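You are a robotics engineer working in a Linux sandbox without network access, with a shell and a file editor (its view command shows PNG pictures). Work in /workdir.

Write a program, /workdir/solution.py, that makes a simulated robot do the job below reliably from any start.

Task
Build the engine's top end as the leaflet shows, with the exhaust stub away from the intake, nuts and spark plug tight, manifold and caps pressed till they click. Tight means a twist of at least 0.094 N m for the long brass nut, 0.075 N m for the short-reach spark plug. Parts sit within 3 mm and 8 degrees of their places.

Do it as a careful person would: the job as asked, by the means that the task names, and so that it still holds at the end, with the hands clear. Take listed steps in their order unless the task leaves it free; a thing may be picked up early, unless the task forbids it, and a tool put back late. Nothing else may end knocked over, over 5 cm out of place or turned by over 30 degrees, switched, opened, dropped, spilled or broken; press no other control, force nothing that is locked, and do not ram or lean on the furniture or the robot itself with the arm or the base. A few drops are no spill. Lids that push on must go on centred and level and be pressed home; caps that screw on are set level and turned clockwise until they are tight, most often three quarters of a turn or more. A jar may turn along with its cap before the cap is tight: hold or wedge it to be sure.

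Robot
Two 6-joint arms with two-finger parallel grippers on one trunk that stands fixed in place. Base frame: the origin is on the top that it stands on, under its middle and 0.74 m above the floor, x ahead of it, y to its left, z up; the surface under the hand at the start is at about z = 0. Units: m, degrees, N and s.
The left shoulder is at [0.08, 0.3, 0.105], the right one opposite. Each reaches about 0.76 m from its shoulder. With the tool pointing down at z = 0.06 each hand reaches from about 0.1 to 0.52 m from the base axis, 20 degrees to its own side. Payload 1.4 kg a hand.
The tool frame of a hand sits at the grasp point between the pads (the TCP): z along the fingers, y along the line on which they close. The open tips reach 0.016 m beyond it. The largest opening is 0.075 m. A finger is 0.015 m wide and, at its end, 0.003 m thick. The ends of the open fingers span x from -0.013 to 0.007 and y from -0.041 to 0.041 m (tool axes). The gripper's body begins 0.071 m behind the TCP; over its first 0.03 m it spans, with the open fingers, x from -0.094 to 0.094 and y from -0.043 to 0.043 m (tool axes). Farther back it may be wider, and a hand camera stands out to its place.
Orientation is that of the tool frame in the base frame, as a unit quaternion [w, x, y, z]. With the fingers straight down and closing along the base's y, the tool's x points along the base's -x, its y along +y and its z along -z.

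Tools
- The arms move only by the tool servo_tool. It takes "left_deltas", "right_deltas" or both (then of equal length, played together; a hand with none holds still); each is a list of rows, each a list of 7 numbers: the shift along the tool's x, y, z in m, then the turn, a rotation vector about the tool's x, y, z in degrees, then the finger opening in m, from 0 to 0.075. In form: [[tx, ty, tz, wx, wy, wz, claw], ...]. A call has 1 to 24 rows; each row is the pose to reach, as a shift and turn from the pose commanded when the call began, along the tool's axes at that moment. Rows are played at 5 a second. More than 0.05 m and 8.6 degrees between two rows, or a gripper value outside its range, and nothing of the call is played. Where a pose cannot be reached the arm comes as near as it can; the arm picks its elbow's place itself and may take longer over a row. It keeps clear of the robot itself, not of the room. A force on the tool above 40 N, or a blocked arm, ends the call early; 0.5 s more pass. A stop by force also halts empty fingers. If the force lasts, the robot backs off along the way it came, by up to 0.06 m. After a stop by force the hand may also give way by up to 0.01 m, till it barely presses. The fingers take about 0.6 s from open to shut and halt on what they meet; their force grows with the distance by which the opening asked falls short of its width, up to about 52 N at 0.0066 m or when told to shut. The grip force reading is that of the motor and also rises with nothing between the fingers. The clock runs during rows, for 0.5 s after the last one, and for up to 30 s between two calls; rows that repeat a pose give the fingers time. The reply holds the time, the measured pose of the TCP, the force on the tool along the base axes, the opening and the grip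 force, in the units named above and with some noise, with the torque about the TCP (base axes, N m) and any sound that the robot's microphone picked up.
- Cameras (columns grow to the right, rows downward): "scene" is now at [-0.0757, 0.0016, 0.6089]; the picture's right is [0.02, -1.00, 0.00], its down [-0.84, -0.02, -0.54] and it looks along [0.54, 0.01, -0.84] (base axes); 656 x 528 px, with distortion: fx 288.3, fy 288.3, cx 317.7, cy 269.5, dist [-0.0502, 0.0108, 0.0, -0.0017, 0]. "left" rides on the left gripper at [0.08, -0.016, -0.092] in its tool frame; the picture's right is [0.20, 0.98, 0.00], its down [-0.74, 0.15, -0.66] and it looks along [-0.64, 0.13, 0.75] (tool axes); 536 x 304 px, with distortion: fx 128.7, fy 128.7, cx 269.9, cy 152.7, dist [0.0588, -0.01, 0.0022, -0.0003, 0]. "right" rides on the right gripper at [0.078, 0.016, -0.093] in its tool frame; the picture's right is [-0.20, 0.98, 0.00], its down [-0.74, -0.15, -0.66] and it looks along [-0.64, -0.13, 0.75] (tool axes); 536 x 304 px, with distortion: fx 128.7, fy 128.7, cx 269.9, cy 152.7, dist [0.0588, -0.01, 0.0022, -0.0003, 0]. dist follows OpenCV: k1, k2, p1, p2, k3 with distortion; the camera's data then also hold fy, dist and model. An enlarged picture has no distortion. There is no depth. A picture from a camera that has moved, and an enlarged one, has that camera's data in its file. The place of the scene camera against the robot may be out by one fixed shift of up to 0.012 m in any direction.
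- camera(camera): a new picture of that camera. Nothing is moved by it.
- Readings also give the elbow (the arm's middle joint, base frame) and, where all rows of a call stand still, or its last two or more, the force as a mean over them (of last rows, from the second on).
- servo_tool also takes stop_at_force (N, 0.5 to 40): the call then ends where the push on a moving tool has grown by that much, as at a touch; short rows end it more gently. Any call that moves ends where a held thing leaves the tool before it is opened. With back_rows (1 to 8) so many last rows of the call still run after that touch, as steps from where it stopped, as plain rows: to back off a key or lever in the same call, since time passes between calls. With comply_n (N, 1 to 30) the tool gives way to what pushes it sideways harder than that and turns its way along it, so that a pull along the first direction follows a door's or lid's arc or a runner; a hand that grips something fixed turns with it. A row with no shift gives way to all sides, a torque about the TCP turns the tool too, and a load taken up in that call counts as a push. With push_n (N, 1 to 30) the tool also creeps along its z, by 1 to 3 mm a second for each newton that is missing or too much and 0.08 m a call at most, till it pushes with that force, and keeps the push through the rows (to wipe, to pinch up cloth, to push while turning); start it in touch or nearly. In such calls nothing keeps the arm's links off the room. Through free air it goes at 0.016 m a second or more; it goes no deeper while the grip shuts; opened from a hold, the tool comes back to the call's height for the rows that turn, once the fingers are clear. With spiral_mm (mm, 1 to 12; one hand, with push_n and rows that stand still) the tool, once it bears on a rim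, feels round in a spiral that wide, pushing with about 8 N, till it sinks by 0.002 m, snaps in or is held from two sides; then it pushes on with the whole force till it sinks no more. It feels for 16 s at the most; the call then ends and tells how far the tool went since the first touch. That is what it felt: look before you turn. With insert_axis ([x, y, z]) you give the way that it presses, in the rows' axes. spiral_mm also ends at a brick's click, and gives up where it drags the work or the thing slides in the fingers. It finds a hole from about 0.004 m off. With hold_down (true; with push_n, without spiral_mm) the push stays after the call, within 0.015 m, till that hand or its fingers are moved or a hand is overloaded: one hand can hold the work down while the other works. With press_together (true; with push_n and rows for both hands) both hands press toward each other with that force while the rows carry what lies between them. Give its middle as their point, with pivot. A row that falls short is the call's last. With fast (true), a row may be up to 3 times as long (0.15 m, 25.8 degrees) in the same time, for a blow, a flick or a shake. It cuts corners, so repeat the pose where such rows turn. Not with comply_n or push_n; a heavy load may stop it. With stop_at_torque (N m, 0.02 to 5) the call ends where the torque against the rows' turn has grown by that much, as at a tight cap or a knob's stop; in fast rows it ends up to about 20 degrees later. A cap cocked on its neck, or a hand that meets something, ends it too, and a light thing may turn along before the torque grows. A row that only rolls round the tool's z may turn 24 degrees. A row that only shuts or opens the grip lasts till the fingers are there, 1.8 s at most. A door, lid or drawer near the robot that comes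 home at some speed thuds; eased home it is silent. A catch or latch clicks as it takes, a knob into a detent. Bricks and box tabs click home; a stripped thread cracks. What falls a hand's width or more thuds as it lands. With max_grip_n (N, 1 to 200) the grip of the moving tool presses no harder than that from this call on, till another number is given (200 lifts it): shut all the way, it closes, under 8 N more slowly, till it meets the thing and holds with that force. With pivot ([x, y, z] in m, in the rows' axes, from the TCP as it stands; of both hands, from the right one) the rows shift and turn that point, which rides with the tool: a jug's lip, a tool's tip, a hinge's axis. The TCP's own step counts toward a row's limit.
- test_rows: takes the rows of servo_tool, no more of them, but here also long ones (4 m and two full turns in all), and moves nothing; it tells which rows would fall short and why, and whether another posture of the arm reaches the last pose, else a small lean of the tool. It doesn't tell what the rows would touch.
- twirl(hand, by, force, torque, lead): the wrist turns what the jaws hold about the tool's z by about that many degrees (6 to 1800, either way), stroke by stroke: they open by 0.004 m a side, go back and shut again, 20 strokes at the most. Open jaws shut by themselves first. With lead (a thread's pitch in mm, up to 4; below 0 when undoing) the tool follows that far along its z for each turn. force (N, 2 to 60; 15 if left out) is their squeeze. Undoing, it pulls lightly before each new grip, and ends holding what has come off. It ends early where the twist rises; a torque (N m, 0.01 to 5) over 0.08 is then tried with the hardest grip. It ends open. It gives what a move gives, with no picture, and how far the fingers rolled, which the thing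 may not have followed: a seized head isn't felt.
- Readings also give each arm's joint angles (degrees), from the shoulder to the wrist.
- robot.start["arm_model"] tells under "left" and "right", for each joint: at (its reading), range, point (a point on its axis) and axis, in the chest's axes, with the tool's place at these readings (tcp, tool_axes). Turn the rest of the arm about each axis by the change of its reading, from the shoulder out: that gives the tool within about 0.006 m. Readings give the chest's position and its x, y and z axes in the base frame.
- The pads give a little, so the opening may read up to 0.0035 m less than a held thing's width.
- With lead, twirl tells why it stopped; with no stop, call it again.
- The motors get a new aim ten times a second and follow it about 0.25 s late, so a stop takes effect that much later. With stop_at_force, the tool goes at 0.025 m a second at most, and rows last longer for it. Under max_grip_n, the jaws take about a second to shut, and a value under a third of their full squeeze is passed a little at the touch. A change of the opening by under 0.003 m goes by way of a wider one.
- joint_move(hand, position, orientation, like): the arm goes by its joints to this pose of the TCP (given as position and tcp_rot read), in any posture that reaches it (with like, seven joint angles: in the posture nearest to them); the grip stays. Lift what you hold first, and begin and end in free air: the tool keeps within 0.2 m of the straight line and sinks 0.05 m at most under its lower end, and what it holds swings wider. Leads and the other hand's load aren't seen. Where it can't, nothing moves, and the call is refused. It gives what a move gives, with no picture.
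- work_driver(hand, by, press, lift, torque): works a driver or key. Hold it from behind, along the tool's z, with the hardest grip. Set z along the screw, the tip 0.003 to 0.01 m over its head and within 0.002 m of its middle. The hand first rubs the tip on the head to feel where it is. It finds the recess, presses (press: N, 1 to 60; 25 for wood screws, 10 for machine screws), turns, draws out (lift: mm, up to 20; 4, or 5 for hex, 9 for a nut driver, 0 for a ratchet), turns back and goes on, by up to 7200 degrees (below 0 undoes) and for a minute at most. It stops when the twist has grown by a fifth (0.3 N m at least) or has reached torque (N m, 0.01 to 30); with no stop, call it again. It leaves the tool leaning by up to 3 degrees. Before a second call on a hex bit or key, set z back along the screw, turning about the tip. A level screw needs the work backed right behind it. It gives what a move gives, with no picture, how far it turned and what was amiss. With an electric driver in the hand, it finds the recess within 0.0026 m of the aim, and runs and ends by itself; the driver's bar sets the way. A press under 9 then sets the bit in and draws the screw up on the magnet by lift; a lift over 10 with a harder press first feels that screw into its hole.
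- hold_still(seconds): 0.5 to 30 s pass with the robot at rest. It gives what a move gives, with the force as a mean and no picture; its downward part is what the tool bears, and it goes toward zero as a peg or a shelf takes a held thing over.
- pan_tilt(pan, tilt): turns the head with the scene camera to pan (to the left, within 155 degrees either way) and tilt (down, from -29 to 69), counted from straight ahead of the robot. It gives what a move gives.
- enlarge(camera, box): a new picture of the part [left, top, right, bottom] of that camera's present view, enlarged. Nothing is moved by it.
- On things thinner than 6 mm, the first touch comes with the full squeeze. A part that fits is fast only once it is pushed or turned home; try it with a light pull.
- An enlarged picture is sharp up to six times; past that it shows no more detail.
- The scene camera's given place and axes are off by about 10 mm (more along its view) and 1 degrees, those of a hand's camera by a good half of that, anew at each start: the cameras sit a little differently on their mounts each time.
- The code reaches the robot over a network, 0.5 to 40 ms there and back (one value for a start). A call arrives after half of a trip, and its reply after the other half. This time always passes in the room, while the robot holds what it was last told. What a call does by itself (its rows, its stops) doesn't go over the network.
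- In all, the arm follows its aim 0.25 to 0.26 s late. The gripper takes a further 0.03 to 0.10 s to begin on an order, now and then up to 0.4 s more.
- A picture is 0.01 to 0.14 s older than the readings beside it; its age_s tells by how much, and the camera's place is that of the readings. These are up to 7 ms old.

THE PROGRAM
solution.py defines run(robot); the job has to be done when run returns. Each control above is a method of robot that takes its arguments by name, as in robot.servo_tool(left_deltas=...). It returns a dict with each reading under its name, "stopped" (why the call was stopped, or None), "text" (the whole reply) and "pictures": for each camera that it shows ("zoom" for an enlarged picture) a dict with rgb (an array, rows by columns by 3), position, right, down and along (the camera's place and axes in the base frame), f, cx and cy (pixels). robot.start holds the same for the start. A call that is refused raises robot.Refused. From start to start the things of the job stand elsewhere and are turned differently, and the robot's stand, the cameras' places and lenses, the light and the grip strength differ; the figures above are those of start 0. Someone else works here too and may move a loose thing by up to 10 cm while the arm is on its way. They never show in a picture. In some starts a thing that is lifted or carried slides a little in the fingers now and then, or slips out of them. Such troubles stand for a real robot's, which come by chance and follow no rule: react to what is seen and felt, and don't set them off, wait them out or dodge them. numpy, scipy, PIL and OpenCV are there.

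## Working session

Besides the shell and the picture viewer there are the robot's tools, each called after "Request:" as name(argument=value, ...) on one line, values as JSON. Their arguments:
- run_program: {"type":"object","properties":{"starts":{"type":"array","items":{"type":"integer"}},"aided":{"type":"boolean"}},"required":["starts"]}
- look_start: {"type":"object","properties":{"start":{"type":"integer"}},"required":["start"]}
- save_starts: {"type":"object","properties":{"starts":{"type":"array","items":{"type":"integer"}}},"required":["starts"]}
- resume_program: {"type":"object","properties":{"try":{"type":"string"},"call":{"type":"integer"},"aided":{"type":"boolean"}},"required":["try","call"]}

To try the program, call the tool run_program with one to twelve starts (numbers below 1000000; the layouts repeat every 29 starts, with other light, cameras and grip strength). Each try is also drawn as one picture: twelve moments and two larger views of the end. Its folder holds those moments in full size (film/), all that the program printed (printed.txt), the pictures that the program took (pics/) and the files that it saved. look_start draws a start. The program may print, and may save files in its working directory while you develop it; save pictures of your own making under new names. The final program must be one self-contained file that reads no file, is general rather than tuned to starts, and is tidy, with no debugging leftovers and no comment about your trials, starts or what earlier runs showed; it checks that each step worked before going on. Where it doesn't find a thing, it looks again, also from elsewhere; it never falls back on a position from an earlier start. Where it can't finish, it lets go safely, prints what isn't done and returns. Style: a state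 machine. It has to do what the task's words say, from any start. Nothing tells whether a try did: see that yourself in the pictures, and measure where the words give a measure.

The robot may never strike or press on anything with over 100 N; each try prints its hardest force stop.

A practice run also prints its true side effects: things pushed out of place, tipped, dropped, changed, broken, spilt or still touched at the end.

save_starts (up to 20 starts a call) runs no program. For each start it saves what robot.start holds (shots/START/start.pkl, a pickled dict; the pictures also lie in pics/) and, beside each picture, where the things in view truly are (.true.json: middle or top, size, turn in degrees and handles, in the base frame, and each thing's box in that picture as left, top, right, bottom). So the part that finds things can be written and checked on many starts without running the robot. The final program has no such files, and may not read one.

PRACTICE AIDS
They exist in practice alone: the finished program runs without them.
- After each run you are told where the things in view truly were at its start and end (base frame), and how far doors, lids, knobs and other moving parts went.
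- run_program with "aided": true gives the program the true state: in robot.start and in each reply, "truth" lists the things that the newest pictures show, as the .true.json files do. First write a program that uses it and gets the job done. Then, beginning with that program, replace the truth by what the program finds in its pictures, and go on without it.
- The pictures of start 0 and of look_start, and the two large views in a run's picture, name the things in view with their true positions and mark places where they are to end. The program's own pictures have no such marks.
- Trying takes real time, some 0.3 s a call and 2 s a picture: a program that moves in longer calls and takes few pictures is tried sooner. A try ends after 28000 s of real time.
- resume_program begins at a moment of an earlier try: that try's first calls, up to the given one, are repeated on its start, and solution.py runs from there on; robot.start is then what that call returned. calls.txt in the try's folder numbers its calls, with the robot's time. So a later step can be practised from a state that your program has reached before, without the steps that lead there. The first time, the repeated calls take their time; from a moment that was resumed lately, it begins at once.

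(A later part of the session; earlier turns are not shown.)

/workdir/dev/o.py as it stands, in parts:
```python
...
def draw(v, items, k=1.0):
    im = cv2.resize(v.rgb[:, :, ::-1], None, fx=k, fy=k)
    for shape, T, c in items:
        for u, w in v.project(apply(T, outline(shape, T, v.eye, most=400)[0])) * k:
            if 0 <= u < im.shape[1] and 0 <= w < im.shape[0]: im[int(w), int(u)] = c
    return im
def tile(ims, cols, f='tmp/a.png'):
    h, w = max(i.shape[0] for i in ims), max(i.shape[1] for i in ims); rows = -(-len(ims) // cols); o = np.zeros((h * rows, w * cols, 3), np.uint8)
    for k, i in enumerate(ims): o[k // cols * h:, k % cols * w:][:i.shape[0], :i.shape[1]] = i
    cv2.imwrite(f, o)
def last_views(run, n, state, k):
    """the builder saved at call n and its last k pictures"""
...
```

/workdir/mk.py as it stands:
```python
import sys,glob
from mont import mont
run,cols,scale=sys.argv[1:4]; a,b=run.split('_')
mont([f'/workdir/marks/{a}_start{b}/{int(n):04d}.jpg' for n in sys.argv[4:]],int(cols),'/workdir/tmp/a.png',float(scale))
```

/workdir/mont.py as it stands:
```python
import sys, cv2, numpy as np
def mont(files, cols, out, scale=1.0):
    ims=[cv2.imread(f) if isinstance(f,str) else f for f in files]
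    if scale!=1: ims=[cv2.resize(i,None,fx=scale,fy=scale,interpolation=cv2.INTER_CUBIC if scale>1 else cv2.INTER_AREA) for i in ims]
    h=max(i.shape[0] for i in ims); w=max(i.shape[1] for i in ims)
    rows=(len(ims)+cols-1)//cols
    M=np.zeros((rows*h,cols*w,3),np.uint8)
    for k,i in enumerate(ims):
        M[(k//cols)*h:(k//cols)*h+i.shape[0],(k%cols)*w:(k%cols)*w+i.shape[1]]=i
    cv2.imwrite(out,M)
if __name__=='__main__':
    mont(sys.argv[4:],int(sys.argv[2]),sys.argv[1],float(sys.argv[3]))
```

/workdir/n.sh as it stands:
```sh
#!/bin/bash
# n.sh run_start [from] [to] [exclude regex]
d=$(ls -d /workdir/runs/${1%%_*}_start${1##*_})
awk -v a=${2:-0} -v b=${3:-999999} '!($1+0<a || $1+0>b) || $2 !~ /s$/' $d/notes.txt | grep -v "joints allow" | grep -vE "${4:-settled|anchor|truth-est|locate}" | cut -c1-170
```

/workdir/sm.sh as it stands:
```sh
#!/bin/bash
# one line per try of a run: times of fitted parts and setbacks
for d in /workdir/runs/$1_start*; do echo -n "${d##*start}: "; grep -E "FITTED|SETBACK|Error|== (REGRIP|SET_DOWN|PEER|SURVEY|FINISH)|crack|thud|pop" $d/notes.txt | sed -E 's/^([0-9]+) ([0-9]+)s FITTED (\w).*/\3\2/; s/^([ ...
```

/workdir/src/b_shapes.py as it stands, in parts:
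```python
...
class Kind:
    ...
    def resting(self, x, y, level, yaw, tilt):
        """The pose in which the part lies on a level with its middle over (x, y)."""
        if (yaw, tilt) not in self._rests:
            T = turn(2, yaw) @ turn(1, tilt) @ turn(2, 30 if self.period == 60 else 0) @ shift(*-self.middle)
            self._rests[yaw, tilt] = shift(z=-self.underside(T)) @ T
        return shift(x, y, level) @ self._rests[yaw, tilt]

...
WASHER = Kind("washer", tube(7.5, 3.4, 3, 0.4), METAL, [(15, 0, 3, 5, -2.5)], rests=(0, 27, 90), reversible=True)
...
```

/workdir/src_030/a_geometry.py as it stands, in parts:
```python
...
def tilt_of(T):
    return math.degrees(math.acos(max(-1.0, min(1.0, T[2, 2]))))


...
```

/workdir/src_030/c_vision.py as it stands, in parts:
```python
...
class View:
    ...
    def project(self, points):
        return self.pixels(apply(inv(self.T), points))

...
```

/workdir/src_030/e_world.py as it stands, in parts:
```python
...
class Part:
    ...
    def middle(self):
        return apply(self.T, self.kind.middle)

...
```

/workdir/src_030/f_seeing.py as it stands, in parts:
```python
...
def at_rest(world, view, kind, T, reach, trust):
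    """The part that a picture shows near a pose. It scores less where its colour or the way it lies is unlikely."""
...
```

```bash
cd /workdir && cp -r src src_033 && ./sm.sh 033 | cut -c1-900; ./n.sh 033_49 120 175 "anchor|settled" | cut -c1-170
```

```text
28: d105 d154 b191 c232 h269 h298 w351 w407 w496 [339 fingers missed the part] w581 n720 n851 n986 n1120 s1224 s1274 r1324 m1358 r1390 <777 FINISH> wall 2670 cpu 281
32: <171 SET_DOWN> [225 stopped in row 24 (right hand): th] <226 SET_DOWN> <320 SET_DOWN> <414 SET_DOWN> d621 d654 b704 c743 h770 [588 a finger landed on something] h819 w876 w928 w1021 [726 part isn't where it was seen] <726 SURVEY> w1124 n1254 n1416 n1558 <982 SET_DOWN> n1732 [1058 a pose is out of reach] [1087 stopped in row 7 (left hand): the ] <1092 REGRIP> [1098 stopped in row 7 (left hand): the ] <1103 REGRIP> s1884 s1925 r1961 m1997 r2037 <1254 FINISH> wall 3516 cpu 339
49: d117 d164 [145 a pose is out of reach] <150 REGRIP> [155 fingers missed the part] <159 REGRIP> [164 fingers missed the part] <168 REGRIP> [173 fingers missed the part] <177 REGRIP> [182 fingers missed the part] <186 REGRIP> [191 fingers missed the part] <195 REGRIP> [200 fingers missed the part] <204 FINISH> wall 514 cpu 52
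50: d100 d139 b182 c219 h241 h267 w320 w379 w468 w536 n662 n782 n905 n1027 s1124 s1162 r1193 m1228 r1266 <722 FINISH> wall 2475 cpu 274
52: d173 d214 b250 c279 h309 h345 w406 w446 w486 w518 n645 n771 n914 n1042 s1147 s1196 r1233 m1275 r1318 <763 FINISH> wall 2506 cpu 183
54: d104 d154 b189 <161 SET_DOWN> c251 h291 h317 w354 w400 w430 [395 part has slipped] <395 SURVEY> [454 part isn't where it was seen] <454 SURVEY> [619 part isn't where it was seen] <620 SURVEY> <669 FINISH> wall 2541 cpu 270
55: d149 d186 b232 c311 h347 h394 w446 w494 w534 w596 n725 n858 n991 [542 part isn't where it was seen] <542 SURVEY> <577 SET_DOWN> n1212 s1319 s1357 r1392 [751 part isn't where it was seen] <751 SURVEY> m1462 r1502 <843 FINISH> wall 2713 cpu 263
56: d161 d221 b260 c306 h335 h372 w413 w477 w524 w567 n697 n826 n960 n1082 s1189 s1229 r1256 m1293 r1333 <788 FINISH> wall 2455 cpu 167
120 177s refind base gasket 0.83 [0.06 -0.03 0.81] z 17.73 tilt 0.67 unrest 1.29
120 177s plan 3.41 left 25 spare 14 shallow 0 slide 1 lift 1.2 bite 3.6 tips 25.4 True [-52.5 175.4 18.8] None
120 177s == TAKE base gasket
124 181s closed 57.40 [-0.56 0.40 1.57 -0.00 -0.14 -0.18]
126 184s == OFFER base gasket
126 184s placing 1.87 90.00 7 (0, 0)
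133 190s inspect 0.64 [0.69 0.29 0.75] [-0.42 0.35 1.39 0.00 -0.69 0.12]
133 190s placing 1.64 90.00 7 (0, 0)
133 190s == ALIGN base gasket
136 193s == ENTER base gasket
137 194s peck [1.08 0.30 90.3 0.47 0.10 0.12] sunk 3.73
137 194s == SLIDE base gasket
138 195s lower 0 [1.28 -0.50 77.2 0.48 0.14 0.25]
139 196s lower 0 [0.22 -0.13 63.9 0.42 0.14 0.14]
140 197s lower 0 [0.67 -0.25 53.5 0.34 -0.05 0.10]
141 198s lower 0 [0.74 0.54 42.7 0.30 -0.16 0.13]
142 199s lower 0 [0.40 0.78 32.3 0.27 -0.24 0.11]
143 200s lower 0 [0.71 0.69 22.0 0.17 -0.43 0.11]
144 201s lower 0 [1.38 0.67 11.4 0.19 -0.42 0.10]
145 202s lower 0 [1.76 0.35 9.71 0.20 -0.29 0.08]
145 202s SETBACK a pose is out of reach
145 202s == RECOVER base gasket
145 202s == RELEASE base gasket
145 202s released [1.76 0.35 9.71 0.20 -0.29 0.08]
147 206s == CHECK base gasket
150 206s check base gasket 0.68 [0.64 0.70 0.68] [1.15 0.38 -0.08 -0.31 -0.59 -0.04] home 0.68
150 206s == REGRIP base gasket
150 206s regrip 0.99 25.00 11 (0, 0)
155 217s SETBACK the fingers missed the part
155 217s == RECOVER base gasket
156 219s == CHECK base gasket
159 219s check base gasket 0.66 [0.66 0.69 0.70] [1.13 0.38 -0.12 -0.25 -0.54 -0.07] home 0.66
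159 219s == REGRIP base gasket
159 219s regrip 0.98 25.00 11 (0, 0)
164 231s SETBACK the fingers missed the part
164 231s == RECOVER base gasket
165 233s == CHECK base gasket
168 233s check base gasket 0.66 [0.66 0.69 0.70] [1.15 0.36 -0.11 -0.22 -0.55 -0.05] home 0.65
168 233s == REGRIP base gasket
168 233s regrip 0.98 25.00 11 (0, 0)
173 245s SETBACK the fingers missed the part
173 245s == RECOVER base gasket
174 246s == CHECK base gasket
```

```bash
cd /workdir && ./n.sh 033_54 305 400 "anchor|settled|placing|==" | cut -c1-150; grep -E "^(38[5-9]|39[0-9]|40[0-9]|41[0-9]|42[0-9]|670) " runs/033_start54/log.txt | cut -c1-170; ls marks/033_start54 | awk '$1>"0380" && $1<"0425"' | grep jpg | tr '\n' ' '
```

```text
309 400s check washer 0.64 [0.66 0.25 0.68] [-0.04 0.44 0.93 0.22 -1.34 0.01] home 0.64
309 400s FITTED washer
309 400s plan 4.01 left -15 spare 14 shallow 0 slide 1 lift -6.0 bite 2.8 tips 4.6 False [35.2 206.8 18.5] None
311 409s refind washer 0.53 [0.13 -0.34 0.15] z 17.15 tilt 0.04 unrest 0.15
311 409s plan 3.51 left -15 spare 14 shallow 0 slide 1 lift -6.1 bite 2.8 tips 4.6 False [35.3 206.4 18.7] None
315 416s closed 13.70 [-1.37 -0.02 -1.22 0.18 0.13 -0.08]
322 420s inspect 0.56 [0.50 0.25 0.55] [0.01 0.25 0.28 -1.01 -0.94 0.27]
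326 424s peck [0.25 0.78 6.38 0.50 0.34 0.04] sunk 5.62
329 427s tug 7.54 [0.42 0.69 5.39 0.18 0.12 -0.08]
329 427s released [0.42 0.69 5.39 0.18 0.12 -0.08]
334 430s check washer 0.58 [0.57 0.25 0.60] [0.56 0.28 0.32 -1.08 -1.30 -0.10] home 0.58
334 430s FITTED washer
334 430s plan 4.09 left 15 spare 14 shallow 0 slide 0 lift -5.9 bite 3.3 tips 4.9 False [35.0 302.9 18.5] None
336 437s refind washer 0.73 [-0.06 -0.15 1.52] z 15.64 tilt 25.27 unrest 1.23
336 437s plan 4.36 left 20 spare 14 shallow 0 slide 0 lift -4.5 bite 3.2 tips 4.1 False [34.9 302.7 20.0] None
341 444s closed 13.20 [-0.87 -0.29 -1.53 0.12 0.04 -0.08]
348 450s inspect 0.39 [0.00 0.00 0.39] [1.64 -1.36 -1.15 0.08 1.35 0.05]
352 454s peck [0.07 -0.38 11.2 -0.44 -0.30 0.01] sunk 0.78
353 459s stir [-0.09 0.04 10.5 -0.10 -0.04 0.11] sunk 1.45
357 460s inspect 0.30 [0.00 0.15 0.36] [4.16 -4.83 2.43 0.02 -9.49 0.05]
361 465s peck [0.06 1.90 14.4 0.79 -0.95 0.39] sunk -2.42
362 470s stir [-1.93 -5.82 6.18 0.33 0.99 -0.24] sunk 5.82
366 471s inspect 0.50 [0.00 0.18 0.62] [-8.49 -6.68 14.5 -0.16 -9.11 -0.09]
371 474s inspect 0.49 [0.00 0.21 0.65] [-9.87 -5.93 12.4 0.11 12.3 0.05]
376 476s inspect 0.47 [0.00 0.17 0.68] [-5.55 -2.35 14.4 0.17 -10.1 0.09]
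380 481s peck [-1.12 -0.26 6.34 0.44 0.55 0.06] sunk 5.66
383 483s tug 14.86 [-1.41 -0.51 8.41 -0.37 0.33 -0.23]
387 484s inspect 0.40 [0.00 0.11 0.63] [-8.18 -2.07 11.5 -0.02 0.66 -0.01]
391 488s peck [0.18 0.65 5.35 0.42 0.02 -0.10] sunk 6.65
394 491s tug 16.19 [1.98 0.07 6.10 -0.33 -0.15 0.01]
395 492s SETBACK the part has slipped
388 486s servo_tool left 1 {} [268.6 -45.9 253.2] F [-0.60 4.20 -2.90] M [-0.07 -0.01 -0.04] w 12.30 55.40 wall 964 cpu 112
389 486s servo_tool left 1 {} [270.9 -45.7 251.9] F [0.70 -5.90 3.80] M [0.05 0.13 0.03] w 12.00 55.00 wall 965 cpu 112
390 487s servo_tool left 1 {} [271.1 -45.4 247.7] F [-0.50 -2.50 0.70] M [0.03 0.01 -0.01] w 12.00 54.80 wall 966 cpu 112
391 488s servo_tool left 3 {} [271.1 -45.1 240.8] F [0.60 -6.70 3.90] M [0.08 0.04 -0.02] w 12.00 55.40 wall 968 cpu 112
392 489s servo_tool left 2 {} [272.0 -52.5 241.3] F [-0.80 2.80 -1.10] M [-0.01 -0.01 0.00] w 12.00 55.00 wall 970 cpu 112
393 490s servo_tool left 2 {} [270.0 -37.0 238.1] F [-1.00 -2.40 0.90] M [0.04 0.00 0.02] w 2.80 54.50 wall 972 cpu 112
394 491s servo_tool left 1 {} [271.3 -45.7 241.5] F [-0.80 4.70 -3.50] M [-0.03 -0.04 -0.03] w 2.80 55.00 wall 974 cpu 112
395 492s servo_tool left 2 {} [270.8 -44.7 256.3] F [-0.10 2.60 -2.60] M [-0.05 -0.01 -0.03] w 2.80 54.60 wall 977 cpu 112
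396 497s servo_tool left 24 {} [336.0 277.2 316.9] F [1.80 -0.30 4.90] M [0.04 0.12 -0.11] w 2.80 55.20 wall 995 cpu 112
397 499s servo_tool left 5 {} [323.8 299.9 325.7] F [1.60 -3.10 1.70] M [0.06 -0.07 0.08] w 2.80 54.60 wall 1000 cpu 112
398 502s servo_tool right 12 {} [324.5 -300.9 324.5] F [0.90 0.30 1.40] M [-0.06 0.10 -0.04] w 19.60 0.00 wall 1007 cpu 112
411 511s servo_tool right 24 {} [243.3 91.5 186.9] F [2.30 6.00 2.80] M [-0.09 0.01 -0.04] w 0.00 42.40 wall 1056 cpu 116
412 513s servo_tool right 6 {} [180.8 130.8 126.2] F [0.70 4.30 0.50] M [-0.03 -0.02 -0.02] w 0.00 42.00 wall 1061 cpu 116
414 520s servo_tool right 24 {} [344.1 -267.1 334.8] F [0.60 0.90 3.80] M [-0.05 0.14 -0.03] w 0.00 42.40 wall 1081 cpu 118
415 521s servo_tool right 6 {} [324.0 -301.7 326.2] F [-0.50 1.80 2.70] M [-0.01 0.10 -0.07] w 0.00 42.30 wall 1087 cpu 118
416 526s servo_tool left 19 {} [24.4 503.4 128.2] F [0.30 0.30 0.80] M [0.04 -0.03 0.03] w 2.80 55.20 wall 1101 cpu 118
420 532s servo_tool left 19 {} [323.6 299.5 323.8] F [0.20 1.80 -1.00] M [0.00 0.01 -0.04] w 2.80 55.20 wall 1124 cpu 120
421 537s servo_tool right 19 {} [32.5 -481.5 124.9] F [2.00 -2.40 3.50] M [0.01 -0.05 -0.06] w 0.00 42.30 wall 1136 cpu 120
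425 543s servo_tool right 19 {} [323.9 -301.4 323.6] F [0.40 -0.50 -1.50] M [-0.03 0.03 0.01] w 0.00 42.50 wall 1159 cpu 122
426 547s servo_tool left 16 {} [465.3 106.3 125.9] F [-4.20 2.30 -0.80] M [0.03 0.03 0.02] w 2.80 55.40 wall 1170 cpu 122
428 551s servo_tool left 12 {} [351.5 437.6 122.0] F [3.30 0.20 2.10] M [-0.03 0.07 0.05] w 2.80 55.10 wall 1184 cpu 123
670 1052s servo_tool right 22 {} [323.8 -301.3 325.2] F [-0.30 0.50 0.30] M [-0.02 0.01 0.01] w 0.00 42.40 wall 2541 cpu 270
0385.jpg 0386.jpg 0387.jpg 0399.jpg 0400.jpg 0401.jpg 0402.jpg 0403.jpg 0404.jpg 0405.jpg 0406.jpg 0407.jpg 0408.jpg 0409.jpg 0410.jpg 0413.jpg 0417.jpg 0419.jpg 0422.jpg 0424.jpg 
```

```bash
cd /workdir && python3 mk.py 033_54 3 0.42 336 346 347 348 357 366 376 386 387
```

```text
(no output)
```

View /workdir/tmp/a.png

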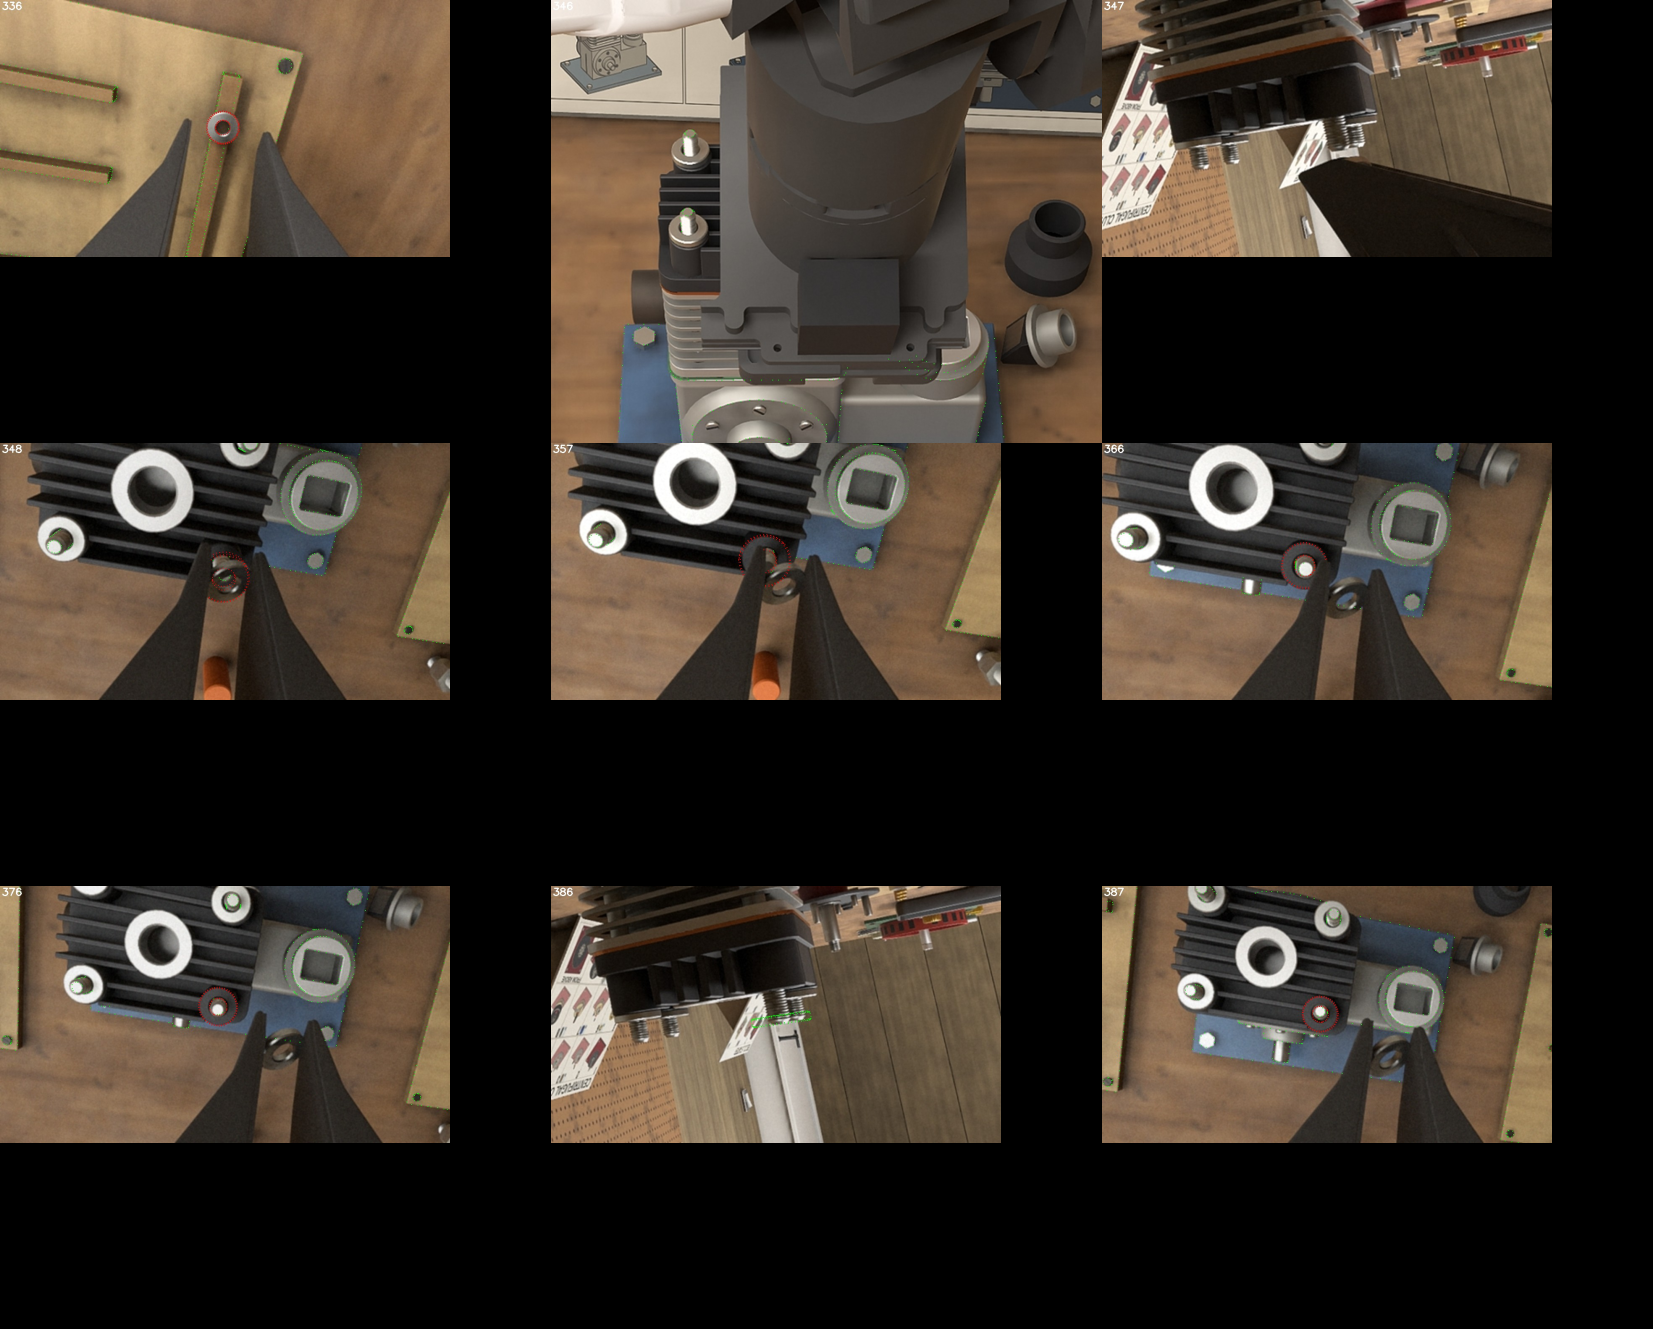

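```bash
cd /workdir && cat > tmp/t.py <<'E'
exec(open('/workdir/dev/o.py').read())
b,vs=last_views('033_54',336,'TAKE',1); v=vs[0]; W=b.world; p=b.part
print(b.grasp.tool, p.T, v.eye)
W.parts.remove(p)
ims=[]
for T in (p.T, WASHER.resting(*p.middle[:2],17,0,0)):
    q=at_rest(W,v,WASHER,T,8,.55); print(q.score,q.middle,tilt_of(q.T))
    im=draw(v,[(WASHER.shape,q.T,(0,255,0))],6); ims.append(cv2.getRectSubPix(im,(330,330),tuple(map(float,6*v.project(p.middle)))))
tile(ims,2)
E
python3 tmp/t.py; grep -h "refind washer" runs/03[023]_*/notes.txt runs/024_*/notes.txt | awk '{t=$(NF-2); if (t>8) print}'
```

```text
[[ -0.1   1.    0.2  32.1]
 [  1.    0.1  -0.  307.1]
 [ -0.1   0.2  -1.   33.6]
 [  0.    0.    0.    1. ]] [[ -0.5  -0.9  -0.2  35.2]
 [  0.8  -0.5   0.4 302.2]
 [ -0.4   0.    0.9  18.7]
 [  0.    0.    0.    1. ]] [ 17.9 351.2 160.5]
0.7107529862952672 [ 35.  302.4  19.1] 23.98217222329421
0.6606451015381802 [ 35.1 302.2  18.6] 0.06933407895781359
428 804s refind washer 0.73 [0.57 -0.81 1.40] z 15.60 tilt 24.86 unrest 1.26
352 572s refind washer 0.28 [33.1 3.95 -0.53] z -0.23 tilt 91.12 unrest 1.75
354 574s refind washer 0.32 [33.6 5.59 -3.35] z -0.20 tilt 27.72 unrest 7.29
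370 587s refind washer 0.32 [21.2 -21.3 2.56] z 8.26 tilt 29.87 unrest 1.76
372 589s refind washer 0.22 [17.1 -16.2 2.63] z 8.64 tilt 26.47 unrest 2.58
329 555s refind washer 0.86 [-1.39 -1.24 2.11] z 9.97 tilt 35.45 unrest 1.38
333 518s refind washer 0.86 [-0.63 -0.97 1.35] z 9.41 tilt 34.48 unrest 0.60
724 1039s refind washer 0.27 [33.4 8.80 -3.67] z -1.26 tilt 34.79 unrest 1.17
726 1042s refind washer 0.22 [35.8 5.84 -0.51] z -0.33 tilt 87.42 unrest 0.54
336 437s refind washer 0.73 [-0.06 -0.15 1.52] z 15.64 tilt 25.27 unrest 1.23
413 513s refind washer 0.29 [0.37 0.66 -0.25] z 7.64 tilt 26.35 unrest 2.70
452 607s refind washer 0.37 [1.51 -0.62 -1.30] z 6.32 tilt 29.15 unrest 3.57
454 609s refind washer 0.35 [1.60 -0.96 -0.64] z 7.09 tilt 28.03 unrest 2.89
566 806s refind washer 0.36 [-10.0 26.7 -2.29] z -0.46 tilt 31.73 unrest 10.84
617 948s refind washer 0.38 [9.04 23.2 0.42] z -0.21 tilt 90.84 unrest 5.39
619 950s refind washer 0.37 [10.7 23.1 0.30] z -0.33 tilt 90.89 unrest 5.01
337 490s refind washer 0.71 [-0.33 0.29 1.27] z 15.40 tilt 24.82 unrest 0.90
412 448s refind washer 0.77 [-0.44 -0.23 1.06] z 15.29 tilt 24.15 unrest 1.44
415 455s refind washer 0.69 [0.64 -0.18 -0.57] z 14.45 tilt 26.83 unrest 1.41
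361 496s refind washer 0.62 [-0.48 -1.07 0.94] z 9.28 tilt 26.82 unrest 0.41
363 503s refind washer 0.83 [0.27 0.13 -0.46] z 8.32 tilt 31.93 unrest 0.55
217 311s refind washer 0.33 [25.1 -19.5 3.53] z 0.58 tilt 25.91 unrest 1.37
499 693s refind washer 0.25 [14.0 -26.7 2.93] z -0.37 tilt 29.52 unrest 1.21
501 696s refind washer 0.24 [17.1 -20.2 5.88] z -0.13 tilt 92.40 unrest 1.10
```

View /workdir/tmp/a.png

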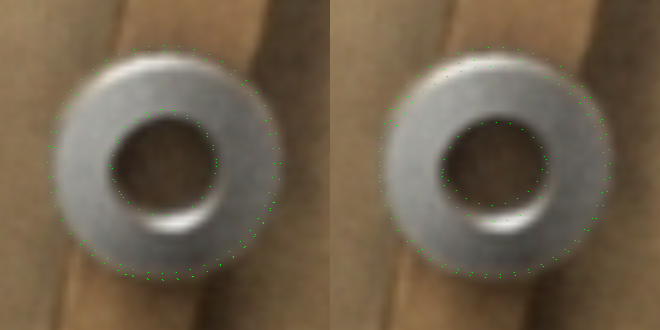

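```bash
cd /workdir; ./n.sh 033_32 30 470 "anchor|settled|placing|==|locate|looked|found (cyl|head|base|mani|red|supp|wash)" | cut -c1-150 | head -130
```

```text
32 14s found spark plug 0.52 [103.1 -186.7 34.0] 22.10 0.24
32 14s found reed valve 0.68 [-80.1 -158.6 10.7] 93.70 55.30
32 14s found nut 0.76 [-125.8 82.3 9.00] 38.64 0.05
32 14s found nut 0.67 [154.5 -365.5 9.00] 51.01 0.02
32 14s found nut 0.65 [-219.3 -263.4 9.02] 43.14 0.02
32 14s found nut 0.41 [281.2 -201.9 9.01] 57.29 0.11
32 14s found dowel 0.64 [24.8 -250.9 18.4] 9.45 0.10
32 14s found dowel 0.61 [110.0 -320.3 9.46] -3.40 0.06
61 113s refind head 0.78 [-0.41 0.09 -0.13] z -0.58 tilt 0.64 unrest 0.58
64 120s stub 5.18 -17.96 -71.13
68 130s refind spark plug 0.51 [-0.52 0.03 1.07] z 0.93 tilt 1.58 unrest 0.95
68 130s refind nut 0.33 [19.4 -15.9 -4.60] z -3.24 tilt 97.49 unrest 3.24
68 130s found nut 0.43 [281.2 -201.9 9.01] 57.29 0.11
71 137s found nut 0.43 [281.2 -201.9 9.01] 57.29 0.11
75 142s found nut 0.43 [281.2 -201.9 9.01] 57.29 0.11
77 149s found nut 0.43 [281.2 -201.9 9.01] 57.29 0.11
80 156s found nut 0.67 [-189.8 -445.9 9.00] 52.16 0.10
80 156s plan 3.53 right -40 spare 14 shallow 0 slide 0 lift -8.0 bite 5.6 tips 38.7 False [110.0 -320.3 9.46] None
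82 163s refind dowel 0.74 [0.56 0.20 -0.18] z -0.22 tilt 0.04 unrest 0.22
82 163s plan 3.03 right -40 spare 14 shallow 0 slide 0 lift -7.8 bite 5.6 tips 38.4 False [110.6 -320.1 9.28] None
87 168s closed 7.80 [-0.02 -1.30 -0.79 0.12 -0.04 -0.03]
96 177s inspect 0.52 [0.00 0.61 0.46] [1.43 0.26 -3.39 0.19 -1.27 -0.13]
100 181s peck [0.76 1.40 99.1 0.70 -0.44 0.03] sunk -0.59
101 186s stir [-1.75 1.53 86.9 -1.28 0.97 0.06] sunk 11.63
104 188s tug 14.90 [7.22 2.97 86.7 0.88 -1.03 0.17]
108 190s inspect 0.53 [0.00 0.58 0.47] [-0.16 0.01 0.13 -0.26 -0.88 0.22]
110 192s peck [0.05 1.75 98.6 0.63 -0.17 0.28] sunk -0.12
111 197s stir [2.17 2.14 87.7 -1.14 0.31 0.07] sunk 10.79
114 200s tug 10.67 [6.84 3.53 87.1 0.89 -1.04 -0.34]
118 201s inspect 0.56 [0.00 0.61 0.50] [0.13 0.11 -0.18 -0.41 0.05 0.34]
121 204s peck [0.29 0.73 98.9 0.51 -0.43 0.05] sunk -0.42
122 210s stir [-1.11 -4.27 87.0 -2.19 1.55 -0.37] sunk 11.51
126 211s inspect 0.54 [0.00 0.60 0.48] [0.01 0.03 -0.06 -0.30 -0.17 0.24]
130 214s peck [-0.91 1.59 99.0 0.49 -0.27 0.16] sunk -0.51
131 220s stir [-1.58 -4.34 92.1 -1.24 0.78 -0.27] sunk 6.38
135 221s inspect 0.55 [0.00 0.62 0.48] [0.04 0.30 -0.03 -0.39 0.35 0.32]
139 225s peck [-0.23 0.96 98.1 0.57 -0.50 -0.04] sunk 0.36
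140 230s stir [6.58 1.81 88.3 -0.33 -0.37 -0.31] sunk 10.23
144 232s inspect 0.56 [0.00 0.62 0.51] [-0.10 -0.13 0.12 0.12 -0.47 -0.10]
148 236s peck [0.46 0.63 99.1 0.61 -0.40 0.15] sunk -0.61
149 241s stir [-1.59 -4.12 88.4 -1.85 1.18 -0.42] sunk 10.09
153 242s inspect 0.52 [0.00 0.61 0.44] [0.13 -0.03 -0.12 0.10 0.85 -0.08]
157 246s peck [2.30 0.89 98.8 0.44 -0.54 -0.16] sunk -0.25
158 252s stir [-0.68 2.12 87.8 -1.08 1.00 0.12] sunk 10.67
161 254s tug 13.94 [3.38 3.74 88.0 0.92 -0.46 0.28]
165 255s inspect 0.53 [0.00 0.57 0.47] [-0.13 -0.01 0.20 0.23 -0.35 -0.21]
169 259s peck [-0.41 0.30 98.9 0.46 -0.23 0.17] sunk -0.45
170 265s stir [0.29 -0.63 98.3 -0.02 -0.27 -0.03] sunk 0.16
179 277s plan 3.54 right -40 spare 14 shallow 0 slide 0 lift -7.9 bite 5.6 tips 10.5 False [24.8 -250.9 18.4] None
181 280s refind dowel 0.71 [0.21 -0.17 -0.03] z 8.91 tilt 0.11 unrest 0.09
181 280s plan 3.04 right -40 spare 14 shallow 0 slide 0 lift -7.9 bite 5.6 tips 10.7 False [25.0 -251.1 18.4] None
185 284s closed 7.80 [0.04 0.00 0.77 0.29 -0.26 -0.06]
192 290s inspect 0.56 [0.00 0.61 0.52] [0.95 0.85 -3.24 0.21 0.70 -0.14]
196 294s peck [0.53 0.34 98.7 0.28 -0.66 -0.22] sunk -0.17
197 299s stir [-0.27 1.30 98.2 -0.45 0.23 -0.02] sunk 0.33
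201 300s inspect 0.52 [0.00 0.58 0.47] [0.09 0.08 -0.11 -0.16 -0.00 0.18]
205 304s peck [0.30 -0.03 97.7 0.08 -0.23 0.16] sunk 0.82
206 310s stir [4.25 -1.12 90.9 -1.34 -0.10 -0.60] sunk 7.60
210 311s inspect 0.51 [0.00 0.56 0.46] [-0.32 -0.37 0.18 -0.25 -0.89 0.20]
214 315s peck [-0.93 0.38 98.1 0.60 -0.24 0.13] sunk 0.39
215 320s stir [-1.53 -4.29 87.3 -1.63 0.82 -0.19] sunk 11.19
219 322s inspect 0.53 [0.00 0.61 0.46] [0.17 0.33 -0.11 0.04 0.34 -0.00]
223 326s peck [1.19 0.75 98.1 0.33 -0.35 0.03] sunk 0.42
224 331s !! {'stopped': 'stopped in row 24 (right hand): the force on the tool passed its limit at 40 N (the readings are from after the stop); the co
225 332s SETBACK stopped in row 24 (right hand): the force on the tool passed its limit at 40 N (the readings are from after the stop); the commanded 
232 342s plan 3.84 right -40 spare 14 shallow 0 slide 0 lift -9.4 bite 5.6 tips 6.3 False [27.6 -249.8 20.0] None
234 346s refind dowel 0.61 [3.24 0.14 -1.47] z 8.99 tilt 0.04 unrest 0.01
234 346s plan 3.50 right -40 spare 14 shallow 0 slide 0 lift -8.0 bite 5.6 tips 4.1 False [30.8 -249.6 18.5] None
238 351s closed 7.80 [-0.38 0.33 -0.19 -0.22 -0.23 -0.08]
245 356s inspect 0.56 [0.00 0.61 0.53] [1.62 0.89 -3.06 0.01 1.75 0.02]
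249 360s peck [1.53 0.31 98.2 0.59 -0.60 -0.13] sunk 0.29
250 365s stir [4.77 -2.49 91.1 -1.01 -0.13 -0.56] sunk 7.40
254 366s inspect 0.54 [0.00 0.60 0.47] [0.38 -0.00 -0.47 -0.02 0.16 0.04]
258 370s peck [-0.73 -1.31 98.4 0.18 -0.43 -0.12] sunk 0.11
259 376s stir [-0.69 -1.89 97.9 -0.39 -0.12 -0.05] sunk 0.61
263 377s inspect 0.54 [0.00 0.58 0.51] [-0.43 -0.01 0.42 -0.28 0.17 0.25]
267 381s peck [-1.20 0.92 98.1 0.31 -0.18 0.17] sunk 0.37
268 386s stir [-0.45 -4.67 87.5 -1.69 1.24 -0.42] sunk 11.02
272 387s inspect 0.54 [0.00 0.57 0.52] [-0.15 -0.11 0.25 -0.04 -0.18 0.04]
276 391s peck [2.71 2.45 95.3 0.44 -0.10 0.03] sunk 3.25
277 397s stir [3.02 2.34 88.1 -0.62 -0.00 -0.17] sunk 10.36
280 399s tug 8.67 [4.12 2.19 88.0 0.22 -0.35 -0.19]
281 400s lower 0 [4.57 5.12 84.9 1.54 -1.18 0.06]
285 402s inspect 0.48 [0.00 0.49 0.50] [-0.07 -0.28 -0.31 -0.07 -1.77 0.03]
289 406s peck [-0.18 0.75 98.4 0.32 0.01 0.11] sunk 0.11
290 411s stir [-0.98 -4.60 87.4 -1.56 1.19 -0.30] sunk 11.13
294 412s inspect 0.54 [0.00 0.61 0.49] [0.08 0.33 0.19 0.11 0.73 -0.08]
298 416s peck [1.20 0.46 98.1 0.51 -0.46 0.02] sunk 0.36
299 422s stir [3.12 -6.85 89.0 -1.61 0.27 -0.74] sunk 9.50
303 423s inspect 0.53 [0.00 0.55 0.51] [-0.22 -0.41 -0.08 -0.07 -0.98 0.03]
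307 427s peck [0.77 1.10 98.2 0.83 -0.51 -0.04] sunk 0.29
308 432s stir [1.85 2.86 87.2 -0.51 -0.17 0.08] sunk 11.31
311 434s tug 11.79 [4.38 5.73 84.8 1.06 -0.95 0.05]
315 436s inspect 0.55 [0.00 0.61 0.48] [0.26 0.47 0.14 0.02 1.24 -0.01]
318 439s peck [0.72 0.46 97.8 0.37 -0.47 -0.08] sunk 0.74
319 444s stir [7.53 -4.08 87.8 -1.47 -0.13 -0.61] sunk 10.69
327 455s plan 3.92 right -40 spare 14 shallow 0 slide 0 lift -8.5 bite 5.6 tips 37.2 False [114.3 -320.9 10.7] None
329 465s refind dowel 0.71 [2.82 -0.77 -1.53] z -0.38 tilt 0.07 unrest 0.38
329 465s plan 3.67 right -40 spare 14 shallow 0 slide 0 lift -7.6 bite 5.6 tips 39.7 False [117.1 -321.7 9.12] None
335 471s closed 8.10 [-0.40 -0.09 -1.54 0.39 -0.08 -0.14]
343 480s inspect 0.50 [0.00 0.33 0.52] [0.85 -0.24 -1.07 0.13 1.05 -0.12]
347 484s peck [0.33 1.50 98.3 0.42 -0.76 -0.06] sunk 0.21
348 490s stir [-0.63 0.67 97.7 0.01 -0.36 0.09] sunk 0.77
352 491s inspect 0.52 [0.00 0.58 0.47] [0.16 1.02 -0.31 -0.11 0.26 0.09]
356 495s peck [-0.32 0.23 98.3 -0.08 -0.19 0.06] sunk 0.25
357 500s stir [-0.69 -1.91 97.9 -0.56 0.42 -0.07] sunk 0.64
361 501s inspect 0.53 [0.00 0.57 0.50] [-0.03 0.09 0.13 -0.20 0.30 0.17]
365 505s peck [0.83 1.14 97.9 0.26 -0.24 0.06] sunk 0.58
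366 511s stir [-0.36 -4.52 87.8 -1.98 1.71 -0.44] sunk 10.66
370 512s inspect 0.51 [0.00 0.54 0.50] [0.15 -0.12 -0.52 0.26 -1.28 -0.24]
374 516s peck [0.02 -0.10 98.3 0.34 -0.26 -0.07] sunk 0.19
375 521s stir [-2.17 -4.53 84.9 -2.10 1.18 -0.19] sunk 13.55
379 522s inspect 0.54 [0.00 0.58 0.50] [-0.19 0.02 0.37 0.02 0.41 -0.02]
383 526s peck [0.82 -0.22 97.9 0.25 -0.18 -0.09] sunk 0.62
384 532s stir [7.53 -4.84 87.3 -1.47 -0.01 -0.67] sunk 11.20
388 533s inspect 0.54 [0.00 0.56 0.52] [0.07 -0.10 -0.18 0.12 0.00 -0.11]
391 536s peck [-0.03 0.13 98.2 0.50 -0.57 -0.00] sunk 0.34
392 541s stir [-1.44 -1.26 98.1 -0.26 -0.18 -0.29] sunk 0.41
396 542s inspect 0.54 [0.00 0.58 0.49] [-0.03 0.10 -0.05 -0.11 -0.46 0.09]
400 546s peck [-0.61 0.64 98.3 0.34 0.01 -0.04] sunk 0.22
401 551s stir [4.15 -6.75 88.6 -1.87 0.59 -0.70] sunk 9.90
405 552s inspect 0.54 [0.00 0.57 0.51] [-0.06 -0.13 0.12 0.19 0.23 -0.17]
409 557s peck [-0.89 1.14 98.2 0.23 -0.51 0.07] sunk 0.30
410 562s stir [-1.48 2.18 88.2 -0.79 0.70 0.20] sunk 10.30
413 564s tug 13.88 [1.85 2.67 90.1 0.81 -0.20 0.02]
422 579s plan 3.80 right -40 spare 14 shallow 0 slide 0 lift -8.8 bite 5.6 tips 29.8 False [118.3 -322.8 10.3] None
424 587s refind dowel 0.66 [-0.13 -3.07 -0.46] z 0.37 tilt 0.06 unrest 0.37
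424 587s plan 3.27 right -40 spare 14 shallow 0 slide 0 lift -8.4 bite 5.6 tips 27.6 False [118.2 -325.8 9.88] None
430 593s closed 7.80 [-0.51 0.71 -0.46 -0.16 -0.12 -0.26]
437 598s inspect 0.50 [0.00 0.23 0.54] [1.02 0.09 -0.73 -0.20 -0.08 0.16]
```

```bash
cd /workdir && ./n.sh 033_32 1036 1125 "anchor|settled|==|swung" | cut -c1-150
```

```text
1038 1723s tighten 13.30 lag 0.15 Mz 0.08 [-0.77 -1.33 -1.49]
1039 1724s tighten 12.50 lag 0.20 Mz 0.04 [-0.97 0.73 -1.72]
1040 1725s tighten 12.50 lag 0.41 Mz 0.12 [-0.44 0.75 -1.76]
1041 1726s tighten 12.50 lag 0.60 Mz 0.12 [0.18 0.61 -1.98]
1042 1727s tighten 12.20 lag 0.92 Mz 0.26 [0.58 0.81 -1.05]
1043 1728s tighten 12.50 lag 1.20 Mz 0.20 [1.14 0.74 -1.50]
1044 1729s tighten 13.00 lag 1.03 Mz 0.22 [1.03 -0.06 -1.35]
1044 1729s released [1.03 -0.06 -1.35 -0.00 -0.11 -35.0]
1049 1732s check nut 0.65 [0.69 0.54 0.77] [-0.57 -0.37 0.73 0.31 -0.09 33.0] home 0.33
1049 1732s FITTED nut
1049 1732s plan 3.40 left -30 spare 14 shallow 0 slide 0 lift -14.9 bite 6.0 tips 14.5 False [102.6 -186.7 35.1] None
1052 1742s refind spark plug 0.56 [-0.87 0.08 -0.47] z 0.40 tilt 2.39 unrest 0.49
1052 1742s plan 2.64 left -25 spare 14 shallow 0 slide 0 lift -13.2 bite 6.0 tips 13.1 False [101.7 -186.6 34.6] None
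1057 1748s closed 19.80 [0.66 -0.01 1.30 0.49 -0.00 0.16]
1058 1749s SETBACK a pose is out of reach
1058 1749s placing 1.82 150.00 0 (54, 66)
1065 1756s inspect 0.51 [0.48 0.47 0.52] [2.14 -0.07 -0.57 -25.3 1.45 -54.6]
1065 1756s placing 1.72 -150.00 0 (54, 72)
1069 1760s peck [-0.13 1.15 7.35 0.59 0.36 0.03] sunk 3.85
1071 1764s pull 4.99 [0.61 2.04 5.50 0.80 0.86 -69.1] 20.00
1086 1826s !! {'stopped': 'stopped in row 7 (left hand): the held thing left the tool; the commanded pose is now the measured one'}
1087 1826s SETBACK stopped in row 7 (left hand): the held thing left the tool; the commanded pose is now the measured one
1087 1826s released [11.1 -8.22 2.95 -0.93 -2.60 -11.4]
1092 1829s check spark plug 0.54 [0.58 0.38 0.55] [1.05 0.13 0.44 -1.07 -1.32 42.2] home 0.53
1092 1829s regrip 1.69 25.00 0 (54, 72)
1097 1837s !! {'stopped': 'stopped in row 7 (left hand): the held thing left the tool; the commanded pose is now the measured one'}
1098 1839s SETBACK stopped in row 7 (left hand): the held thing left the tool; the commanded pose is now the measured one
1098 1839s released [6.17 -6.31 3.26 -0.70 -1.42 -24.1]
1103 1842s check spark plug 0.54 [0.59 0.36 0.55] [1.30 0.23 0.31 -1.24 -1.64 42.3] home 0.52
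1103 1842s regrip 1.69 25.00 0 (54, 72)
1116 1879s tighten 20.80 lag 0.49 Mz 0.24 [-2.65 -0.23 -0.23]
1117 1880s tighten 22.10 lag 1.50 Mz 0.27 [-0.96 0.02 -0.33]
1117 1880s released [-0.96 0.02 -0.33 -0.04 0.21 28.5]
1122 1884s check spark plug 0.54 [0.57 0.38 0.55] [1.15 0.31 0.51 -0.85 -1.87 41.0] home 0.47
1122 1884s FITTED spark plug
1122 1884s plan 2.00 left -30 spare 14 shallow 0 slide 0 lift -25.0 bite 8.2 tips 40.0 False [-223.8 -183.9 21.5] None
1125 1892s refind suppressor cap 0.82 [0.76 -0.38 -0.36] z -0.42 tilt 0.26 unrest 0.42
1125 1892s plan 1.50 left -30 spare 14 shallow 0 slide 0 lift -24.5 bite 8.2 tips 40.0 False [-223.1 -184.3 21.1] None
```

```bash
cd /workdir && python3 mk.py 033_32 2 0.55 107 108 436 437; ./n.sh 033_32 88 112 "==" | cut -c1-150; grep -E "^(9[7-9]|10[0-5]|12[0-3]) " runs/033_start32/log.txt | cut -c1-140; ./n.sh 033_32 430 460 "==|anchor" | cut -c1-150
```

```text
89 170s placing 1.78 90.00 0 (0, 0)
91 174s anchor 0.67 590 [-0.17 0.70 0.41 -0.04 -0.04 0.20] surprise 1.75
92 174s anchor 0.64 694 [-0.22 0.25 -0.23 -0.01 -0.03 -0.01] surprise 1.32
94 177s anchor 0.56 498 [0.35 -0.06 -0.23 0.03 -0.08 -0.16] surprise 1.31
96 177s anchor 0.63 625 [-0.23 0.57 -0.11 -0.15 -0.09 -0.02] surprise 2.71
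96 177s inspect 0.52 [0.00 0.61 0.46] [1.43 0.26 -3.39 0.19 -1.27 -0.13]
96 177s placing 5.37 90.00 4 (0, 0)
99 180s settled 3 [-0.73 -0.15 2.30] trim [0.11 1.51 -0.79]
100 181s peck [0.76 1.40 99.1 0.70 -0.44 0.03] sunk -0.59
101 186s stir [-1.75 1.53 86.9 -1.28 0.97 0.06] sunk 11.63
104 188s tug 14.90 [7.22 2.97 86.7 0.88 -1.03 0.17]
105 190s placing 5.37 90.00 4 (0, 0)
106 190s anchor 0.61 696 [-0.11 0.14 -0.15 -0.01 -0.01 -0.01] surprise 0.98
108 190s anchor 0.64 634 [0.56 0.10 -0.27 0.00 -0.11 0.02] surprise 1.35
108 190s inspect 0.53 [0.00 0.58 0.47] [-0.16 0.01 0.13 -0.26 -0.88 0.22]
108 190s placing 5.52 90.00 8 (0, 0)
109 191s settled 1 [0.00 -0.63 0.82] trim [0.11 1.51 -0.79]
110 192s peck [0.05 1.75 98.6 0.63 -0.17 0.28] sunk -0.12
111 197s stir [2.17 2.14 87.7 -1.14 0.31 0.07] sunk 10.79
97 178s servo_tool right 1 {} [330.6 75.5 207.3] F [2.20 1.10 0.20] M [0.06 0.01 0.02] w 7.80 60.00 wall 364 cpu 73
98 179s servo_tool right 1 {} [332.4 77.8 209.6] F [-8.20 -8.00 -7.90] M [0.11 -0.06 0.07] w 7.80 59.70 wall 365 cpu 73
99 180s servo_tool right 1 {} [332.7 78.0 204.9] F [3.20 3.20 2.90] M [-0.03 0.05 0.00] w 7.80 60.10 wall 366 cpu 73
100 181s servo_tool right 3 {} [332.6 79.1 204.8] F [5.50 4.30 6.80] M [-0.05 0.05 -0.06] w 7.80 60.10 wall 367 cpu 73
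101 186s servo_tool right 24 {} [330.4 80.4 192.6] F [1.90 3.40 1.50] M [-0.01 0.08 0.02] w 7.80 59.80 wall 374 cpu 73
102 187s servo_tool right 2 {} [326.1 80.6 191.4] F [2.10 1.90 2.30] M [-0.07 0.03 0.00] w 7.80 59.80 wall 376 cpu 73
103 188s servo_tool right 2 {} [341.4 81.0 193.1] F [-8.80 -7.20 -6.50] M [0.07 -0.07 0.01] w 7.80 60.10 wall 378 cpu 73
104 188s servo_tool right 1 {} [338.7 81.2 192.5] F [6.90 4.70 3.70] M [0.01 0.06 0.15] w 7.80 59.80 wall 379 cpu 73
105 190s servo_tool right 3 {} [333.2 77.5 214.3] F [-4.60 -4.50 -4.50] M [0.03 -0.06 0.06] w 7.80 60.00 wall 381 cpu 73
120 203s servo_tool right 1 {} [331.4 77.6 207.2] F [8.10 7.70 4.90] M [-0.11 0.09 -0.06] w 7.80 59.90 wall 409 cpu 75
121 204s servo_tool right 4 {} [331.6 78.7 204.9] F [5.70 5.40 7.30] M [-0.16 0.06 -0.07] w 7.80 59.70 wall 411 cpu 75
122 210s servo_tool right 24 {} [330.9 74.9 192.6] F [-0.90 -1.50 -0.40] M [0.01 0.01 0.01] w 7.80 60.10 wall 420 cpu 75
123 211s servo_tool right 3 {} [332.3 77.9 214.1] F [-4.10 -3.00 -4.70] M [0.07 -0.05 -0.02] w 7.80 60.00 wall 422 cpu 75
430 593s closed 7.80 [-0.51 0.71 -0.46 -0.16 -0.12 -0.26]
432 595s placing 1.84 45.00 0 (0, 0)
437 598s inspect 0.50 [0.00 0.23 0.54] [1.02 0.09 -0.73 -0.20 -0.08 0.16]
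437 598s placing 2.17 45.00 0 (0, 0)
440 601s settled 3 [0.42 -1.48 2.67] trim [-1.16 -2.02 1.43]
441 602s peck [-0.91 1.25 98.4 0.87 -0.20 0.26] sunk 0.09
442 607s stir [-0.72 -3.69 89.3 -1.70 0.77 -0.28] sunk 9.21
445 610s tug 5.33 [-1.95 -1.97 89.0 -0.14 0.50 -0.06]
446 611s lower 0 [-1.52 -1.91 74.5 -0.32 0.52 -0.13]
447 612s lower 0 [-1.61 -2.07 59.3 -0.40 0.44 -0.15]
448 613s lower 0 [-1.37 -2.20 43.9 -0.41 0.32 -0.29]
449 614s lower 0 [-1.53 -2.64 29.3 -0.40 0.36 -0.33]
450 616s lower 0 [-1.08 -2.45 16.2 -0.37 0.36 -0.37]
451 617s lower 0 [-1.57 -1.83 3.31 -0.29 0.28 -0.24]
452 618s lower 0 [-1.68 -2.02 -0.88 -0.29 0.28 -0.24]
452 618s released [-1.68 -2.02 -0.88 -0.29 0.28 -0.24]
457 621s check dowel 0.49 [0.42 0.00 0.54] [0.24 -0.07 -0.52 -0.80 0.03 0.03] home 0.48
457 621s FITTED dowel
457 621s plan 4.94 right -45 spare 14 shallow 0 slide 0 lift -8.9 bite 5.7 tips 6.5 False [31.4 -249.2 19.5] None
459 626s refind dowel 0.65 [2.12 2.62 -1.27] z 8.63 tilt 0.94 unrest 0.37
459 626s plan 4.46 right -45 spare 14 shallow 0 slide 0 lift -7.7 bite 5.7 tips 5.7 False [33.5 -246.6 18.2] None
```

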